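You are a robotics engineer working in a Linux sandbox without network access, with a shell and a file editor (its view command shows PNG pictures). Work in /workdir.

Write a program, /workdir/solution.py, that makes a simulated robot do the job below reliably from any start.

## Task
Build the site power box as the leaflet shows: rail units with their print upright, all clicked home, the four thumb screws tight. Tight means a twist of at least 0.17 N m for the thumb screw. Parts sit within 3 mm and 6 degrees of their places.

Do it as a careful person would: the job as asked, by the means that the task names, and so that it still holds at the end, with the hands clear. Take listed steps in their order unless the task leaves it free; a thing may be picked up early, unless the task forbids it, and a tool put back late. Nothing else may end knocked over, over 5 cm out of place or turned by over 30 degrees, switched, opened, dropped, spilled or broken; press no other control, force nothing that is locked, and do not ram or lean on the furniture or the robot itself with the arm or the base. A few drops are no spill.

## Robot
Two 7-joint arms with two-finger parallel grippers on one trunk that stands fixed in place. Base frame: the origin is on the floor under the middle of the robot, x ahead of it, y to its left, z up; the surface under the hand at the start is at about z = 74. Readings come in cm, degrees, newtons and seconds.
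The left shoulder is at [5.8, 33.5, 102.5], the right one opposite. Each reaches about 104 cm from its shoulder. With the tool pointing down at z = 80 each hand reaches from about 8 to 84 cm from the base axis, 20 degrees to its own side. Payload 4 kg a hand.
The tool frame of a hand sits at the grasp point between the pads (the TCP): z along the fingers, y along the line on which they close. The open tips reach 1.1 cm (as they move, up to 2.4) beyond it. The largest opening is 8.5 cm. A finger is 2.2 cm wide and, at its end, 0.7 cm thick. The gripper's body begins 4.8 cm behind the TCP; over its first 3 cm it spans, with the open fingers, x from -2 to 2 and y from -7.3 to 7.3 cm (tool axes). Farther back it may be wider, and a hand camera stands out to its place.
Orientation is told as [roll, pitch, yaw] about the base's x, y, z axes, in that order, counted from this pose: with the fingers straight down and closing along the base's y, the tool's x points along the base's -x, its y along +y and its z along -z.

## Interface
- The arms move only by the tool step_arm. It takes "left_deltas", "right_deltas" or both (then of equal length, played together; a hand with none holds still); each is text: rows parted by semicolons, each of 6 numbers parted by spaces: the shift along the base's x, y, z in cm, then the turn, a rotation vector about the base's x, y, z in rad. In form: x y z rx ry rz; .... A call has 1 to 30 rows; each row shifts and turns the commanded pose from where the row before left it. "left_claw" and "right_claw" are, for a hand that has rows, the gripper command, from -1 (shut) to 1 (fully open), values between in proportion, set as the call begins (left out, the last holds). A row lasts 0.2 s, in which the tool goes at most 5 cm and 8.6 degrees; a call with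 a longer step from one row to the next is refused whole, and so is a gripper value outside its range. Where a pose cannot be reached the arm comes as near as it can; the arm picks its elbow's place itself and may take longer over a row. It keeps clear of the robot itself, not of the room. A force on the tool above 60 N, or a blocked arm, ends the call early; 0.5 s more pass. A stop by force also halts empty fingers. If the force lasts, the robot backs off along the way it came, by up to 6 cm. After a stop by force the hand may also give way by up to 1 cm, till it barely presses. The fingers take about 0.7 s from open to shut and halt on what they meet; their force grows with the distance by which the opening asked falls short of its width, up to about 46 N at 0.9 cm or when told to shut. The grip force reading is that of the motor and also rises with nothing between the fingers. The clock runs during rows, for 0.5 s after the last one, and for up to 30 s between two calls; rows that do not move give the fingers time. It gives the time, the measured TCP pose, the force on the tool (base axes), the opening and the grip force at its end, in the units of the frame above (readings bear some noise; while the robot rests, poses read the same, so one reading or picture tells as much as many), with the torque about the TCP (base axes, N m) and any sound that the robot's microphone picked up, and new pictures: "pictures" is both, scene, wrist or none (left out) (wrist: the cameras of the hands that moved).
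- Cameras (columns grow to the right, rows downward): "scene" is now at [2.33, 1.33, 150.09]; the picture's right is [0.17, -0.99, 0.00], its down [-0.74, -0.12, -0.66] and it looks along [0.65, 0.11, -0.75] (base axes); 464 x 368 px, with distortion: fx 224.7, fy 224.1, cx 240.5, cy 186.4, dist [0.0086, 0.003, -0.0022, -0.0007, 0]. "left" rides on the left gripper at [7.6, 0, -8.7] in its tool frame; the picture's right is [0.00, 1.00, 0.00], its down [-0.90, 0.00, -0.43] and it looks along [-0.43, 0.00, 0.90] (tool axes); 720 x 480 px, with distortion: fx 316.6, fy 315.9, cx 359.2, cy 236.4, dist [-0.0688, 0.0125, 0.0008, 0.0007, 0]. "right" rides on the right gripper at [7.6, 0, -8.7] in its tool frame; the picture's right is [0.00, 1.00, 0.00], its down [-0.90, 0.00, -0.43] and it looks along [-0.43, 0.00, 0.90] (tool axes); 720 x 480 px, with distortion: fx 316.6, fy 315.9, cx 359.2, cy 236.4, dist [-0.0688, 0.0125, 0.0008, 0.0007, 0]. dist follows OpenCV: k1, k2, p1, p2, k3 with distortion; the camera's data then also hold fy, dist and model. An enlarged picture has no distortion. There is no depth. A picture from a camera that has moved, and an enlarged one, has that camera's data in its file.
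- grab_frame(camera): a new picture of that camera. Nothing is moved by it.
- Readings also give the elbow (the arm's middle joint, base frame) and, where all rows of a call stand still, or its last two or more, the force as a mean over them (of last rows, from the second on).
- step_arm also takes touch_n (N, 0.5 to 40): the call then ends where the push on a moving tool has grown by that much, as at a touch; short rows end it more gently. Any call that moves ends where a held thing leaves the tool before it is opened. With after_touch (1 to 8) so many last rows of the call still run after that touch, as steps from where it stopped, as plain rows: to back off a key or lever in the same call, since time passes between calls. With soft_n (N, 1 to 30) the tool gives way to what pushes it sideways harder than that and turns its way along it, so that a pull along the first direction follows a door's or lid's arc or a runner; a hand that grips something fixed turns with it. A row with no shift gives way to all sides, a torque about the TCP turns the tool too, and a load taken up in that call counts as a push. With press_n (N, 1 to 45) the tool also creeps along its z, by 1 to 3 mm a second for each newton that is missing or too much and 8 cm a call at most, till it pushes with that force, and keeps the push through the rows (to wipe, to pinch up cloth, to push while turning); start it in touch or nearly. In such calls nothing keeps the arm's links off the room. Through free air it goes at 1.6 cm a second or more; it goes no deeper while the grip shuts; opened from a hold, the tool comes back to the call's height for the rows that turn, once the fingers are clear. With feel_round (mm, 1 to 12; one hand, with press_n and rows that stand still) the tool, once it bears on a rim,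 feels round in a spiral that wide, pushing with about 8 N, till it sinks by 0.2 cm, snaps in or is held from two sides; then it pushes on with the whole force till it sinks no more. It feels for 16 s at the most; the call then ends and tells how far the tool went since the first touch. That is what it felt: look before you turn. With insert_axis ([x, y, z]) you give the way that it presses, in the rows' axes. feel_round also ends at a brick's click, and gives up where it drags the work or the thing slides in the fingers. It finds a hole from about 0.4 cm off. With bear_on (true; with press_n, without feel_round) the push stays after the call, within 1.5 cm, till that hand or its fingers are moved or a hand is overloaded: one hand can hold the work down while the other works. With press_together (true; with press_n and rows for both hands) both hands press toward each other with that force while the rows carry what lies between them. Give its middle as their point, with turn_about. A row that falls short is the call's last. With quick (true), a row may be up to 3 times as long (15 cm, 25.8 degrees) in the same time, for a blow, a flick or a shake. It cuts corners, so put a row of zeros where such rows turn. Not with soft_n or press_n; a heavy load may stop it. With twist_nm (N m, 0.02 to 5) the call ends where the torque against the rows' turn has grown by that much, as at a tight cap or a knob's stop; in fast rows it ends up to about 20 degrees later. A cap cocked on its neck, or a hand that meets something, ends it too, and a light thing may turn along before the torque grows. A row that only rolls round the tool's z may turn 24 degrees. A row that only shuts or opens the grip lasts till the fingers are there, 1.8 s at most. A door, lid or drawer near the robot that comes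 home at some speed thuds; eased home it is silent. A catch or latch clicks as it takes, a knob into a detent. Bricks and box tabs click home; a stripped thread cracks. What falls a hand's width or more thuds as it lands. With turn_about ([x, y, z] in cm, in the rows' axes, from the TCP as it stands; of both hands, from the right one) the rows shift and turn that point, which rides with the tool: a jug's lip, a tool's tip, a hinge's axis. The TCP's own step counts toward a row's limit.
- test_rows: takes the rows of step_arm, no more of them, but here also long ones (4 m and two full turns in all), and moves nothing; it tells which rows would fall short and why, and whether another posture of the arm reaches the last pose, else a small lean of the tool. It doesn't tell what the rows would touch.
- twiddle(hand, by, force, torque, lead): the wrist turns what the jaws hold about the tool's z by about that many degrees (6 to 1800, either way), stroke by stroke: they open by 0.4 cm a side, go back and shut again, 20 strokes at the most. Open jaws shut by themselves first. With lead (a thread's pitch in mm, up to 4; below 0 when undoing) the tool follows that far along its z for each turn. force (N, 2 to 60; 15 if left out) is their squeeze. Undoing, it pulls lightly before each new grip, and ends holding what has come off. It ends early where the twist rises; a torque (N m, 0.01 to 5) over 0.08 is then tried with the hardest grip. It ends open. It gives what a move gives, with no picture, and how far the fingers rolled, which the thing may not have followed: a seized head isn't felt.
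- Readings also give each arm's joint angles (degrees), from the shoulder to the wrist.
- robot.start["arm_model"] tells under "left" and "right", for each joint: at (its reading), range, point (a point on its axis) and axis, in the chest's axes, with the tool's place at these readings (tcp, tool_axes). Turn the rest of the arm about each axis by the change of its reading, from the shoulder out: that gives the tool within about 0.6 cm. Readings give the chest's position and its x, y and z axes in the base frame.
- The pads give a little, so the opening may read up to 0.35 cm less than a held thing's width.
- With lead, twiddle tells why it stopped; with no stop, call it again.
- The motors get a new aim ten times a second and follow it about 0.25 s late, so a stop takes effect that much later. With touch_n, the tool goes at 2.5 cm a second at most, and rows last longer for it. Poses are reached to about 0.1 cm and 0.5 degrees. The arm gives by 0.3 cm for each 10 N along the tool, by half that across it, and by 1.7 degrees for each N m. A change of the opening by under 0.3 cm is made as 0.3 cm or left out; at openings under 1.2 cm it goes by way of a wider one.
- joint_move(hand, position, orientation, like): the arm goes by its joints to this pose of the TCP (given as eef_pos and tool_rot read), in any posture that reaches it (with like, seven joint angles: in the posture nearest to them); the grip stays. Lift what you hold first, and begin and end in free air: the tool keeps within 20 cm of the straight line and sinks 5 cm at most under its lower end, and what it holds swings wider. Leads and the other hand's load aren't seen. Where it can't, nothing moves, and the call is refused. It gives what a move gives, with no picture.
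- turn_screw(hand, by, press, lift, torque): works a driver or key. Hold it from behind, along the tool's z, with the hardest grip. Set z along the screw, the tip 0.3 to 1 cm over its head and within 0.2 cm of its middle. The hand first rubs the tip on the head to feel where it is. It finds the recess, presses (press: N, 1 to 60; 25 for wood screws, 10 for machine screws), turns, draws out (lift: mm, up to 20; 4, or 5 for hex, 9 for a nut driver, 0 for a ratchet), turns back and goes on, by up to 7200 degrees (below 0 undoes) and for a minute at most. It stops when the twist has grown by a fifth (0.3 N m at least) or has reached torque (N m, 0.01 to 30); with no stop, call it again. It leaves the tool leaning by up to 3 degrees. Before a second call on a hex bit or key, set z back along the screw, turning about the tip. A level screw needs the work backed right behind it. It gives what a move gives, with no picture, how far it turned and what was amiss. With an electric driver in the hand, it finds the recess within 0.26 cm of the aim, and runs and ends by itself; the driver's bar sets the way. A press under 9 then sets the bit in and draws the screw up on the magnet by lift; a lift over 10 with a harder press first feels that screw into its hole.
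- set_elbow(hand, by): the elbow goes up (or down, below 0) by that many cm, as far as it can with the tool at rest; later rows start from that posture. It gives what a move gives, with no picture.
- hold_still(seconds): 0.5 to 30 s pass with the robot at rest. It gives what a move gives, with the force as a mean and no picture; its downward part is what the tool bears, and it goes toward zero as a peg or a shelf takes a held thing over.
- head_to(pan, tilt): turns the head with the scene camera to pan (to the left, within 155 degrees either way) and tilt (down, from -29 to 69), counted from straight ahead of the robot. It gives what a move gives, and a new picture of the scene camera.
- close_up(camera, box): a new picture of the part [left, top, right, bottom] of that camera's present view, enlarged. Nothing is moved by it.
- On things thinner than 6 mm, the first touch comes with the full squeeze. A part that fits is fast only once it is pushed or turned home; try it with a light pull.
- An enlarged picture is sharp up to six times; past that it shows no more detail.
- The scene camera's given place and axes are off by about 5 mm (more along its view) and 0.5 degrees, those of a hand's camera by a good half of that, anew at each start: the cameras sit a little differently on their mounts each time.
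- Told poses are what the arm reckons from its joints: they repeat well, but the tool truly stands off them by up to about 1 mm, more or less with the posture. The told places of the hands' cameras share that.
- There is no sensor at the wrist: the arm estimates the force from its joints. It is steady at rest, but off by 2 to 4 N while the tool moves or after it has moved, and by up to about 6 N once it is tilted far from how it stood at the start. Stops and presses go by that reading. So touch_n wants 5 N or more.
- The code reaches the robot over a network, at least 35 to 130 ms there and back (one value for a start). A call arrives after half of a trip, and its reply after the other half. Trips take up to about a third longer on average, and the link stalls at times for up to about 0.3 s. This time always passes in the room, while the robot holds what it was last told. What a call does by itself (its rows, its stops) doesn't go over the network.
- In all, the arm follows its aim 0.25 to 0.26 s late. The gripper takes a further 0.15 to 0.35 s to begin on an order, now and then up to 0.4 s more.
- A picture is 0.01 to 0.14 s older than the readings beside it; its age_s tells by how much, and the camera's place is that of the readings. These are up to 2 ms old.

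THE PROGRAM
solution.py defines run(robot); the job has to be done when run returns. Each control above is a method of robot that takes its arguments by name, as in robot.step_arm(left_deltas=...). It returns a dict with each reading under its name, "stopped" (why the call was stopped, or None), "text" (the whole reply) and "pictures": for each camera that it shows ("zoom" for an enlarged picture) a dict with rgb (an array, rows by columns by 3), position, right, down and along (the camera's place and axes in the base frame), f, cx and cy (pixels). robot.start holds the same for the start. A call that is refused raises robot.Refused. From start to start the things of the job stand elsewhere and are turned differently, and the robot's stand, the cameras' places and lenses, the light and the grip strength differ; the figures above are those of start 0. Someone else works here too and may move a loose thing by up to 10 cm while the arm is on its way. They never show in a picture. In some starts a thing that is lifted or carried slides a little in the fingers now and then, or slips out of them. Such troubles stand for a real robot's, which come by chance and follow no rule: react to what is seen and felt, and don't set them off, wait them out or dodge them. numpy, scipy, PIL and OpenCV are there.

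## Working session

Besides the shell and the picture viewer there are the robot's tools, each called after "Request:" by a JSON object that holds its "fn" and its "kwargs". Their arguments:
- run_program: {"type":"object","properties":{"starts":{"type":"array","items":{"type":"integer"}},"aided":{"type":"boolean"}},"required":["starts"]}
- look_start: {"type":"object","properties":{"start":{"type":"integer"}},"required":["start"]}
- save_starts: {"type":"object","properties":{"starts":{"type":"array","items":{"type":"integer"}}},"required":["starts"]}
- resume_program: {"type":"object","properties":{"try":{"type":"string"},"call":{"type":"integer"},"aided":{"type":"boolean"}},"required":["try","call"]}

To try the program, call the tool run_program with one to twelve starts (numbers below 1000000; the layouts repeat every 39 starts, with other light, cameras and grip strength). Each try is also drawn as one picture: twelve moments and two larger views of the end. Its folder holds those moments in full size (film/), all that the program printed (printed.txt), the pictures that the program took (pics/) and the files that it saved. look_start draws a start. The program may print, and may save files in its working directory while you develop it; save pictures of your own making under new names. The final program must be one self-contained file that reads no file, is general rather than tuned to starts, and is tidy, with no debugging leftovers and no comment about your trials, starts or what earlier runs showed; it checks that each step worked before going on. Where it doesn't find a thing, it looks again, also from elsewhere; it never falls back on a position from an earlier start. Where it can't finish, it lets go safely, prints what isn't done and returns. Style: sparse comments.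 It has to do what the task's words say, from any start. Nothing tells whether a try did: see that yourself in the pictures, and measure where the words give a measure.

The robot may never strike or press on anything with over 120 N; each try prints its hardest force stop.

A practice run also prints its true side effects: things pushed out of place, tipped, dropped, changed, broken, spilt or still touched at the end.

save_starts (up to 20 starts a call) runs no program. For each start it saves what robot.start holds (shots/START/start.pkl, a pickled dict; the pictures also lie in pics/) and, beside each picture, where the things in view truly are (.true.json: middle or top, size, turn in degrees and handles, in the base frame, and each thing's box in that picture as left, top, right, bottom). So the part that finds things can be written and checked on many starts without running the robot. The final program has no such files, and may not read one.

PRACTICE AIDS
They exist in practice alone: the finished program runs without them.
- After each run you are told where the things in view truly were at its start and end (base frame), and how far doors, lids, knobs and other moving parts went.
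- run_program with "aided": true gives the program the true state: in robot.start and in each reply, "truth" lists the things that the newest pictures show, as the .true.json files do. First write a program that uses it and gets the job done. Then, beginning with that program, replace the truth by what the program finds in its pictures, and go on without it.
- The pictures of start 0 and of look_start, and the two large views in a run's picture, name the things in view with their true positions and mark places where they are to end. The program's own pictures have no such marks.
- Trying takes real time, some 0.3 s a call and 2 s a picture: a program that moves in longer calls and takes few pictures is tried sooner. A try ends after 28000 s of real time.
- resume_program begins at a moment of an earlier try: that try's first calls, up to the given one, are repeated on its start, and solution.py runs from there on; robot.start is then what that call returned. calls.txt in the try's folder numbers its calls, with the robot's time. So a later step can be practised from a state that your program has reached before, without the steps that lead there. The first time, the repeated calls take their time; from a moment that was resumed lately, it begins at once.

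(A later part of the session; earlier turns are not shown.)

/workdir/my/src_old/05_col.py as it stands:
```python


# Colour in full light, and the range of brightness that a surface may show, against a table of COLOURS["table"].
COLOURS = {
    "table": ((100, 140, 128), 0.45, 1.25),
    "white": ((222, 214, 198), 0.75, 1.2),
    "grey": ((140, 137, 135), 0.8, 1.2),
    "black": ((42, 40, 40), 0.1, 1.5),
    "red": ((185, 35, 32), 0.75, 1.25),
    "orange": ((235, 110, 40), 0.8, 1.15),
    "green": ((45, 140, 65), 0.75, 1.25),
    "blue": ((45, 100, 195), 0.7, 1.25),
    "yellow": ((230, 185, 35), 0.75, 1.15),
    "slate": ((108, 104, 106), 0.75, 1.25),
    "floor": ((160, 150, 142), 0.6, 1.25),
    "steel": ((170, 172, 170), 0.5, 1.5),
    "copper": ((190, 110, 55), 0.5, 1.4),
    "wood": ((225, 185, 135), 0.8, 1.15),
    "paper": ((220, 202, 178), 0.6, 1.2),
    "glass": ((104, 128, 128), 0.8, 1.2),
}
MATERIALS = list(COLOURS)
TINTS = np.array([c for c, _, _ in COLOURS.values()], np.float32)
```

```bash
cd /workdir; wc -l src/*
```

```text
  111 src/00_head.py
   51 src/05_col.py
  108 src/10_shape.py
  217 src/15_parts.py
  309 src/20_sight.py
  119 src/30_scene.py
   98 src/35_room.py
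  250 src/40_arm.py
  202 src/50_plan.py
  329 src/60_job.py
 1794 total
```

```bash
cd /workdir; cat src/00_head.py src/05_col.py src/10_shape.py src/15_parts.py
```

```text
"""Builds the site power box. Lengths are in cm, angles in degrees, poses are 4x4 matrices."""
import copy
import itertools
from contextlib import contextmanager, suppress
from functools import cached_property, lru_cache
from typing import NamedTuple

import cv2
import numpy as np
from scipy.ndimage import gaussian_filter1d
from scipy.spatial import ConvexHull
from scipy.spatial.transform import Rotation

X, Y, Z = np.eye(3)
DOWN = np.diag([-1.0, 1.0, -1.0])
TABLE_Z = 74.0
TABLE_HALF = np.array([35.0, 65.0])
HANDS = ("left", "right")
WIDEST = 8.52


class Failed(Exception):
    """A step did not work; the caller may look again and retry."""


# ---------------------------------------------------------------- poses

def turn(axis, degrees):
    a = np.radians(np.asarray(degrees, float))
    i, j = {"x": (1, 2), "y": (2, 0), "z": (0, 1)}[axis]
    m = np.zeros(a.shape + (3, 3))
    m[..., 3 - i - j, 3 - i - j] = 1
    m[..., i, i] = m[..., j, j] = np.cos(a)
    m[..., j, i] = np.sin(a)
    m[..., i, j] = -np.sin(a)
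    return m


def pose(position=(0, 0, 0), rotation=np.eye(3)):
    position, rotation = np.asarray(position, float), np.asarray(rotation, float)
    m = np.zeros(np.broadcast_shapes(position.shape[:-1], rotation.shape[:-2]) + (4, 4))
    m[..., :3, :3], m[..., :3, 3], m[..., 3, 3] = rotation, position, 1
    return m


def yawed(degrees):
    return pose(rotation=turn("z", degrees))


def inv(m):
    return np.linalg.inv(m)


def apply(m, points):
    offset = m[..., None, :3, 3] if m.ndim > 2 else m[:3, 3]
    return np.asarray(points, float) @ np.swapaxes(m[..., :3, :3], -1, -2) + offset


def raised(m, by):
    return pose(np.multiply.outer(by, Z)) @ m


def backed(m, by):
    return m @ pose(np.multiply.outer(by, -Z))


def unit(v):
    return v / (np.linalg.norm(v, axis=-1, keepdims=True) + 1e-12)


def rotvec(rotation):
    return Rotation.from_matrix(rotation).as_rotvec()


def spin(vector):
    return Rotation.from_rotvec(vector).as_matrix()


def twist(six):
    return pose(six[:3], spin(six[3:]))


def aligning(a, b):
    """The least turn that takes direction a to direction b."""
    axis = np.cross(a, b)
    if np.linalg.norm(axis) < 1e-6 and a @ b < 0:
        return spin(np.pi * unit(np.cross(a, X if abs(a[0]) < 0.9 else Y)))
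    return spin(unit(axis) * np.arctan2(np.linalg.norm(axis), a @ b))


def angle(a, b):
    trace = np.sum(a[..., :3, :3] * b[..., :3, :3], axis=(-1, -2))
    return np.degrees(np.arccos(np.clip((trace - 1) / 2, -1, 1)))


def distance(a, b):
    return np.linalg.norm(a[..., :3, 3] - b[..., :3, 3], axis=-1)


def heading(m):
    return np.degrees(np.arctan2(m[..., 1, 0], m[..., 0, 0]))


def grid(*axes):
    return np.stack(np.meshgrid(*axes, indexing="ij"), -1).reshape(-1, len(axes))


def spaced(low, high, step):
    return np.linspace(low, high, int(np.ceil((high - low) / step - 1e-6)) + 1)


# ---------------------------------------------------------------- colours

# Each material in deep shade, in dim light and in full light, when the table has the colour TABLE_TINT.
TABLE_TINT = np.array([108.0, 140.0, 133.0])
COLOURS = {
    "table": ((34, 48, 46), (67, 88, 83), (134, 173, 164)),
    "glass": ((56, 73, 73), (74, 93, 93), (141, 173, 173)),
    "white": ((66, 71, 66), (190, 187, 176), (255, 255, 247)),
    "grey": ((47, 51, 50), (122, 124, 122), (190, 190, 187)),
    "slate": ((36, 42, 43), (82, 86, 85), (150, 150, 147)),
    "black": ((8, 8, 8), (15, 15, 15), (90, 86, 81)),
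    "floor": ((55, 55, 52), (92, 90, 86), (238, 230, 212)),
    "steel": ((45, 52, 50), (98, 104, 100), (255, 255, 255)),
    "paper": ((78, 73, 63), (180, 168, 152), (260, 246, 224)),
    "wood": ((45, 40, 24), (195, 168, 125), (265, 235, 182)),
    "copper": ((65, 38, 15), (185, 112, 62), (262, 245, 195)),
    "brass": ((60, 50, 20), (120, 100, 40), (230, 195, 90)),
    "red": ((42, 19, 16), (160, 34, 30), (230, 68, 58)),
    "orange": ((100, 42, 12), (215, 97, 27), (265, 132, 48)),
    "yellow": ((55, 48, 6), (168, 137, 22), (255, 210, 65)),
    "green": ((16, 52, 24), (44, 130, 66), (80, 188, 102)),
    "blue": ((18, 37, 72), (38, 75, 142), (78, 132, 222)),
}
MATERIALS = list(COLOURS)
SHINE = np.array([{"copper": 1.8, "brass": 1.5, "steel": 1.4}.get(m, 1) for m in MATERIALS], np.float32)
PALEST = np.array([0.58 if m in ("red", "orange", "yellow", "green", "blue", "copper") else 1 for m in MATERIALS], np.float32)


def opponent(rgb):
    """Brightness, warmth and greenness."""
    return rgb @ np.array([[1 / 3, 1, -0.5], [1 / 3, 0, 1], [1 / 3, -1, -0.5]], np.float32)


SHADES = opponent(np.array(list(COLOURS.values()), np.float32))
HUES = np.array([[np.interp(np.arange(256), np.r_[0, s[:, 0]], np.r_[0, s[:, k]]) for k in (1, 2)] for s in SHADES], np.float32)


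def likeness(colour, material, lit=True):
    """How well opponent colours suit a material, from 0 to 1; lit surfaces face upward, and a sheen makes them paler."""
    light = colour[..., 0]
    level = np.clip(light, 0, 255).astype(int)
    warm, green = HUES[material, 0, level], HUES[material, 1, level]
    strength = (colour[..., 1] * warm + 4 * colour[..., 2] * green) / (warm ** 2 + 4 * green ** 2 + 1)
    strength = np.clip(strength, PALEST[material], 1)
    warm, green = warm * strength, green * strength
    vivid, very_green = np.abs(warm), np.maximum(np.abs(green) - 14, 0)
    low = np.where(lit, SHADES[material, 1, 0], SHADES[material, 0, 0])
    errors = [(light - np.clip(light, low, SHADES[material, 2, 0] / np.sqrt(strength))) / (5 + 0.1 * light + 0.12 * vivid + 0.2 * very_green),
              (colour[..., 1] - warm) / (7 + 0.04 * light + 0.14 * vivid),
              (colour[..., 2] - green) / (2.6 + 0.012 * light + 0.035 * vivid + 0.17 * very_green)]
    return np.exp(-sum(e ** 2 for e in errors) / 2 / SHINE[material] ** 2)
# ---------------------------------------------------------------- shapes

def span(v):
    return (-v, v) if np.isscalar(v) else sorted(v)


def block(material, x, y, z, top=0.0, bottom=0.0):
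    """A box with bevelled top or bottom edges; a single number means minus to plus."""
    (x0, x1), (y0, y1) = span(x), span(y)
    levels = [(z[0], bottom), (z[0] + bottom, 0), (z[1] - top, 0), (z[1], top)]
    return material, np.array([(a, b, h) for h, k in levels for a in (x0 + k, x1 - k) for b in (y0 + k, y1 - k)])


def drum(material, profile, x=0.0, y=0.0, sides=24):
    """A turned solid from (height, radius) pairs."""
    a = np.arange(sides) * 2 * np.pi / sides
    return material, np.array([(x + r * c, y + r * s, h) for h, r in profile for c, s in zip(np.cos(a), np.sin(a))])


def disc(material, radius, height, x=0.0, y=0.0):
    return drum(material, [(height - 0.05, radius), (height + 0.01, radius)], x, y, sides=12)


def slab(material, x, y, profile):
    """A plate with rounded corners of the given (height, radius) profile."""
    radius = max(r for _, r in profile)
    return material, np.vstack([drum(material, profile, a, b, 12)[1] for a in span(x - radius) for b in span(y - radius)])


def moved(solid, by):
    return solid[0], apply(by, solid[1])


class Shape:
    """A union of convex solids; those without a material are holes."""

    def __init__(self, solids):
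        self.solids, planes, owners, edges, faces = [], [], [], [], []
        for index, (material, points) in enumerate(solids):
            hull = ConvexHull(points)
            own, face = np.unique(hull.equations.round(5) + 0.0, axis=0, return_inverse=True)
            face = face.ravel()
            for i, k in zip(*np.nonzero(face[:, None] < face[hull.neighbors])):
                edges.append(points[np.delete(hull.simplices[i], k)])
                faces.append((len(planes) + face[i], len(planes) + face[hull.neighbors[i, k]]))
            planes += list(own)
            owners += [index] * len(own)
            self.solids.append(points[hull.vertices])
        self.planes, self.owner = np.array(planes, np.float32), np.array(owners)
        self.edges, self.faces = np.array(edges), np.array(faces)
        self.first = np.searchsorted(self.owner, np.arange(len(solids)))
        self.material = np.array([MATERIALS.index(m) if m else -1 for m, _ in solids])
        self.hollow = self.material < 0
        self.sharp = np.sum(self.planes[self.faces[:, 0], :3] * self.planes[self.faces[:, 1], :3], 1) < 0.8
        points = np.vstack([p for m, p in solids if m])
        self.corners = points[ConvexHull(points).vertices]
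        self.centre = (points.min(0) + points.max(0)) / 2
        self.radius = np.linalg.norm(points - self.centre, axis=1).max()

    def clearance(self, points):
        """Roughly how far points lie outside the shape."""
        heights = np.tensordot(self.planes[:, :3], points, (1, -1)) + self.planes[:, 3].reshape(-1, *[1] * (points.ndim - 1))
        return np.maximum.reduceat(heights, self.first)[~self.hollow].min(0)

    def cast(self, eye, targets):
        """Along rays from the eye: depth (1 at the target), material and surface normal."""
        height = -(self.planes[:, :3] @ eye.astype(np.float32) + self.planes[:, 3])
        slope = self.planes[:, :3] @ (targets - eye).T.astype(np.float32)
        slope[np.abs(slope) < 1e-9] = 1e-9
        t = height[:, None] / slope
        enter = np.maximum.reduceat(np.where(slope < 0, t, -1e9), self.first)
        leave = np.minimum.reduceat(np.where(slope > 0, t, 1e9), self.first)
        for h in np.flatnonzero(self.hollow):
            inside = (enter >= enter[h]) & (enter < leave[h]) & ~self.hollow[:, None]
            enter = np.where(inside, leave[h], enter)
        enter = np.where((enter < leave) & (enter > 0) & ~self.hollow[:, None], enter, np.inf)
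        solid, depth = enter.argmin(0), enter.min(0)
        sign = np.where(self.hollow[self.owner], -1, 1)[:, None]
        plane = ((t == depth) & (slope * sign < 0)).argmax(0)
        return depth, self.material[solid], (self.planes[:, :3] * sign)[plane]

    def outline(self, eye, spacing):
        """Points on the edges that may show from the eye, with their directions."""
        facing = (self.planes[:, :3] @ eye + self.planes[:, 3] > 0)[self.faces]
        hollow = self.hollow[self.owner[self.faces[:, 0]]]
        chosen = np.flatnonzero(np.where(hollow, self.sharp, (facing[:, 0] != facing[:, 1]) | (facing[:, 0] & self.sharp)))
        start, along = self.edges[chosen, 0], self.edges[chosen, 1] - self.edges[chosen, 0]
        counts = (np.linalg.norm(along, axis=1) / spacing + chosen * 0.618 % 1).astype(int)
        edge = np.repeat(np.arange(len(chosen)), counts)
        share = (np.arange(len(edge)) - np.repeat(counts.cumsum() - counts, counts) + 0.5) / counts[edge]
        return start[edge] + share[:, None] * along[edge], unit(along[edge])


def cast(parts, eye, targets):
    """What rays meet first among (shape, pose) pairs and the table: depth, material, normal, part index."""
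    rays = targets - eye
    depth = (TABLE_Z - eye[2]) / np.minimum(rays[:, 2], -1e-6)
    material, owner, normal = np.zeros(len(rays), int), np.full(len(rays), -1), np.tile(Z, (len(rays), 1))
    for index, (shape, at) in enumerate(parts):
        near = np.flatnonzero(np.linalg.norm(np.cross(unit(rays), apply(at, shape.centre) - eye), axis=1) < shape.radius)
        if len(near):
            d, m, n = shape.cast(apply(inv(at), eye), apply(inv(at), targets[near]))
            hit = d < depth[near]
            near = near[hit]
            depth[near], material[near], normal[near], owner[near] = d[hit], m[hit], n[hit] @ at[:3, :3].T, index
    return depth, material, normal, owner


# ---------------------------------------------------------------- the parts

BOTH = (-1, 1)
FLOOR, RIM = 0.6, 5.4
RIBS = -11.7 + np.r_[0, 4, 8 + 2.2 * np.arange(8)]
RAIL_Y, POCKET_Y, BUSBAR_Y = 4.2, -5.4, -0.7
POCKETS = (-7.6, 0, 7.6)
SCREW_HEAD, SCREW_TRAVEL, SCREW_TURN = 2.2, 0.6, 2160
BOSSES = [(13.3 * a, 8.0 * b) for a, b in ((-1, -1), (1, 1), (1, -1), (-1, 1))]


def case_solids():
    wall = (FLOOR, RIM)
    solids = [block("black", 14.5, (8.83 * k, 9.2 * k), wall) for k in BOTH]
    solids += [block("black", (-14.5, -14.13), (1.4 * k, 9.2 * k), wall) for k in BOTH]
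    solids += [block("black", (14.13, 14.5), 9.2, wall), block("black", (-14.5, -14.13), 1.4, (FLOOR, 2.0))]
    solids += [block("floor", 14.5, 9.2, (0, FLOOR)), block("steel", 11.7, (RAIL_Y - 1.72, RAIL_Y + 1.72), (FLOOR, 1.1))]
    solids += [drum("black", [(FLOOR, 0.8), (RIM, 0.8)], x, y, 16) for x, y in BOSSES]
    solids += [block("black", (x - 0.15, x + 0.15), (RAIL_Y - 2.4, RAIL_Y + 2.4), (FLOOR, 1.65), top=0.08) for x in RIBS]
    for x, k in itertools.product(POCKETS, BOTH):
        solids += [block("black", (x + 2.05 * k, x + 2.35 * k), (POCKET_Y - 2.05, POCKET_Y + 2.05), (FLOOR, 1.58), top=0.08),
                   block("black", (x - 2.35, x + 2.35), (POCKET_Y + 1.75 * k, POCKET_Y + 2.05 * k), (FLOOR, 1.58), top=0.08)]
    for k in BOTH:
        solids.append(block("black", (7.62 * k, 7.88 * k), (BUSBAR_Y - 0.8, BUSBAR_Y + 0.8), (FLOOR, 1.97)))
        solids += [block("black", (6.4 * k, 7.7 * k), (BUSBAR_Y + 0.55 * j, BUSBAR_Y + 0.8 * j), (FLOOR, 1.97)) for j in BOTH]
    return solids


def cover_solids():
    through = (0.49, 0.91)
    solids = [slab("yellow", 14.5, 9.2, [(0.5, 0.7), (0.9, 0.7)]), block(None, 11.65, (RAIL_Y - 2.37, RAIL_Y + 2.37), through)]
    solids += [drum(None, [(z, 2.31) for z in through], x, POCKET_Y) for x in POCKETS]
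    solids += [disc("black", 0.37, 0.9, x, y) for x, y in BOSSES]
    solids.append(block("black", 4.9, (-1.77, -0.43), (3.1, 4.3), top=0.12, bottom=0.12))
    for k in BOTH:
        solids += [block("black", (4.0 * k, 4.9 * k), (-1.7, -0.5), (0.9, 3.3)), block("black", 10, (8.5 * k, 8.78 * k), (0, 0.5)),
                   block("yellow", (12.26 * k, 12.56 * k), (RAIL_Y - 1.5, RAIL_Y + 1.5), (0.9, 1.4))]
        solids += [block("yellow", (7.5 * k, 10 * k), (RAIL_Y + 2.77 * j, RAIL_Y + 3.07 * j), (0.9, 1.4)) for j in BOTH]
    return solids


def unit_solids(colour, half, lever=None, dot=None):
    solids = [block(colour, half, 4, (0.55, 4.4)), block(colour, half, 2.25, (4.4, 6), top=0.15)]
    solids += [block(colour, half, (1.8 * k, 4 * k), (0, 0.55), bottom=0.17) for k in BOTH]
    if lever:
        return solids + [block(lever, half - 0.3, (-1.17, -0.32), (6, 6.8), top=0.1)]
    return solids + [drum(dot, [(6, 0.38), (6.08, 0.33)], y=-0.8, sides=12)]


def outlet_solids(colour):
    return [drum(colour, [(4.6, 2.18), (7.55, 2.18), (7.8, 1.98)], sides=32),
            slab(colour, 2.7, 2.7, [(4.05, 0.17), (4.13, 0.25), (4.52, 0.25), (4.6, 0.17)]),
            block("slate", 2, 1.7, (0, 4.05), bottom=0.2), disc("black", 0.36, 7.8, y=-0.86),
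            *[disc("black", 0.26, 7.8, 0.77 * k, 0.47) for k in BOTH]]


def gland_solids():
    solids = [block("white", 0.25, 1.34, (0, 3.4))]
    for k in BOTH:
        outward = pose((0, 0, 1.7), turn("y", 90 * k))
        solids += [block("white", (0.25 * k, 0.6 * k), 1.9, (0, 3.4)), moved(disc("black", 0.6, 1.7), outward),
                   moved(drum("white", [(0.6, 1.3), (1.4, 1.3), (1.7, 1.0)], sides=6), outward)]
    return solids


def busbar_solids():
    return [block("copper", 7.2, 0.34, (1.8, 2.7)), block("black", 7.5, 0.5, (0, 1.8))]


def screw_solids():
    return [drum("steel", [(2.4, 0.95), (2.55, 1.1), (3.65, 1.1), (3.8, 0.95)]),
            drum("steel", [(1.4, 0.66), (2.4, 0.66)], sides=16), drum("steel", [(0, 0.25), (1.4, 0.25)], sides=12)]


def leaflet_solids():
    sheet = np.array([(x, y, z) for x in span(21.3) for y, z in ((0, 0), (14, 26.6), (14.3, 26.6), (0.3, 0))])
    return [("paper", sheet), block("floor", 21.3, (0.3, 19), (0, 0.2))]


def strip_solids():
    return [block("wood", 8.45, 1.4, (0, 1.6))]


class Hold(NamedTuple):
    """Two opposite faces, across the y axis of a frame in the part, and the leans about y from which to take them."""
    width: float
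    x: float
    z: tuple
    frame: np.ndarray = np.eye(4)
    leans: tuple = (0, 45)
    cost: float = 0.0


class Kind:
    """A sort of thing: its shape, how it may lie, the turns that leave its outline alike or all of it the same."""

    def __init__(self, name, solids, lying=(), alike=(0,), same=(0,), holds=(), colour=None, plainness=1.0):
        self.name, self.solids, self.lying, self.holds, self.plainness = name, solids, lying, holds, plainness
        self.alike, self.same = yawed(alike), yawed(same)
        self.colour = MATERIALS.index(colour or solids[0][0])
        self.marks = [MATERIALS.index(solids[-1][0])]

    @cached_property
    def shape(self):
        return Shape(self.solids)

    @cached_property
    def rests(self):
        """Poses on the table, upright first, with the middle over the origin."""
        rests = []
        for axis, degrees in [("x", 0), *self.lying]:
            rotation = turn(axis, degrees)
            x, y, _ = rotation @ self.shape.centre
            rests.append(pose((-x, -y, TABLE_Z - (self.shape.corners @ rotation[2]).min()), rotation))
        return np.array(rests)

    def settled(self, at):
        """The nearest pose in which it rests on the table."""
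        rests = (self.rests[:, None] @ self.alike[:2]).reshape(-1, 4, 4)
        rest = rests[np.argmax(rests[:, 2, :3] @ at[2, :3])]
        relative = at[:3, :3] @ rest[:3, :3].T
        degrees = np.degrees(np.arctan2(relative[1, 0] - relative[0, 1], relative[0, 0] + relative[1, 1]))
        return pose(apply(at, self.shape.centre) * (1, 1, 0), turn("z", degrees)) @ rest


def rail_unit(name, colour, half, **mark):
    holds = [Hold(4.5, half, (4.4, 5.85), leans=(0, 90)), Hold(8.0, half, (1.5, 4.4), leans=(30, 135), cost=3.5),
             *[Hold(4.4, half, (2.35, 3.85), pose((0, 0, 2.2), turn("x", 90 * k)), (45, 135), 1.0) for k in BOTH]]
    return Kind(name, unit_solids(colour, half, **mark), [("y", 90)], (0, 180), holds=holds)


def outlet(name, colour):
    holds = [Hold(4.36, 0.4, (4.6, 7.55), yawed(degrees), (0, 30 if degrees % 90 else 90)) for degrees in range(0, 180, 30)]
    holds += [Hold(width, half, (1.2, 4.0), yawed(degrees), (75, 135), 0.5) for width, half, degrees in ((3.4, 2, 0), (4, 1.7, 90))]
    return Kind(name, outlet_solids(colour), [("y", 80), ("x", 76)], (0, 180, 90, 270), holds=holds)


CASE = Kind("case", case_solids(), colour="floor")
LEAFLET = Kind("leaflet", leaflet_solids(), plainness=0.6)
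STRIP = Kind("screw holder", strip_solids(), alike=(0, 180), same=(0, 180))
GLAND = Kind("cable gland", gland_solids(), alike=(0, 180), same=(0, 180), holds=[Hold(3.4, 0.8, (0.9, 2.5), yawed(90))])
BUSBAR = Kind("busbar", busbar_solids(), [("x", 90)], (0, 180), (0, 180),
              [Hold(1.0, 7, (0.2, 1.8)), Hold(0.68, 7, (1.8, 2.7), cost=1.0)], plainness=0.75)
MAIN = rail_unit("main switch", "red", 1.8, lever="black")
TRIP = rail_unit("earth leakage trip", "grey", 1.8, lever="blue")
SURGE = rail_unit("surge arrester", "orange", 0.9, dot="green")
LAMP = rail_unit("supply lamp", "black", 0.9, dot="red")
BREAKER = rail_unit("circuit breaker", "white", 0.9, lever="black")
NEUTRAL = rail_unit("neutral block", "blue", 0.9, dot="brass")
EARTH = rail_unit("earth block", "green", 0.9, dot="brass")
RAIL_UNITS = [MAIN, TRIP, SURGE, LAMP, BREAKER, BREAKER, BREAKER, NEUTRAL, EARTH]
YELLOW_OUTLET, BLUE_OUTLET = outlet("yellow outlet", "yellow"), outlet("blue outlet", "blue")
OUTLETS = [YELLOW_OUTLET, BLUE_OUTLET, BLUE_OUTLET]
COVER = Kind("cover", cover_solids(), holds=[Hold(1.34, 3.5, (3.2, 4.2), pose((0, -1.1, 0)))])
SCREW = Kind("thumb screw", screw_solids(), [("y", 90), ("y", 180)], same=range(0, 360, 30),
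             holds=[Hold(SCREW_HEAD, 0.35, (2.5, 3.7), yawed(d), (0, 30 if d else 135)) for d in range(0, 180, 30)], plainness=0.8)
WINDOW = Kind("window", [block("glass", 12.2, 2.7, (0, 2.4))], alike=(0, 180), same=(0, 180), holds=[Hold(5.4, 11, (0.2, 2.4))],
              plainness=0.8)

# The leaflet's order, with each part's place in the case.
STEPS = [(GLAND, (-14.315, 0, 2.0)), (BUSBAR, (0, BUSBAR_Y, FLOOR)),
         *[(kind, (x, RAIL_Y, FLOOR)) for kind, x in zip(RAIL_UNITS, (RIBS[1:] + RIBS[:-1]) / 2)],
         *[(kind, (x, POCKET_Y, FLOOR)) for kind, x in zip(OUTLETS, POCKETS)],
         (COVER, (0, 0, RIM - 0.5)), *[(SCREW, (x, y, RIM - 1.0)) for x, y in BOSSES], (WINDOW, (0, RAIL_Y, RIM + 0.4))]


class Thing:
    def __init__(self, kind, at=None):
        self.kind, self.pose = kind, at
        self.seated, self.last, self.oriented, self.handled, self.shunned = [], None, len(kind.alike) <= len(kind.same), 0, 0.0

    @property
    def parts(self):
        return [(self.kind.shape, self.pose)] + [(kind.shape, self.pose @ seat) for kind, seat in self.seated]

    @property
    def centre(self):
        return apply(self.pose, self.kind.shape.centre)

    @property
    def footprint(self):
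        return cv2.convexHull(np.float32(apply(self.pose, self.kind.shape.corners)[:, :2]))

    def overlaps(self, other):
        a, b = self.footprint, other.footprint + np.float32([0.013, 0.007])
        return cv2.intersectConvexConvex(a, b)[0] > 0.25 * min(cv2.contourArea(a), cv2.contourArea(b))


def fingertip(gap):
    """How far the tips reach beyond the tool's origin."""
    return np.sqrt(5.75 ** 2 - (gap / 2 - 0.57) ** 2) - 3.3


def hand_boxes(shut, opening):
    """The room that the gripper takes between two gaps, in its tool frame: fingertips, links and body."""
    tip, root, inner, outer = fingertip(shut), fingertip(opening), shut / 2, opening / 2
    tips = [box for k in BOTH for box in ((1.1, (k * inner, k * (outer + 0.7)), (root - 3.75, tip)),
                                          (0.75, (k * outer, k * (outer + 1.3)), (root - 3.9, tip - 0.65)))]
    links = [(1.6, (k * (inner + 0.2), k * (outer + 3.3)), (root - 6, tip - 3.8)) for k in BOTH] + [(2, 6.1 + 0.16 * opening, (-9.5, -4.8))]
    body = [(3.8, 3.8, (-20, -10)), ((-5.4, -3), 1.6, (-12, -8.2)), ((3.5, 9.8), 1.6, (-12, -8.2)),
            ((3.5, 8), 4.7, (-17, -14)), (4.8, 4.8, (-36, -20))]
    return tips, links, body


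def box_points(boxes, step):
    """Points over the faces of boxes."""
    found = []
    for box in boxes:
        points = grid(*[spaced(*span(side), step) for side in box])
        found.append(points[((points == points.min(0)) | (points == points.max(0))).any(1)])
    return np.vstack(found)


@lru_cache(64)
def finger_shape(gap):
    tips, links, _ = hand_boxes(gap, gap)
    return Shape([block("black", *[np.add(span(side), (-0.1, 0.1)) for side in box]) for box in tips + links])
```

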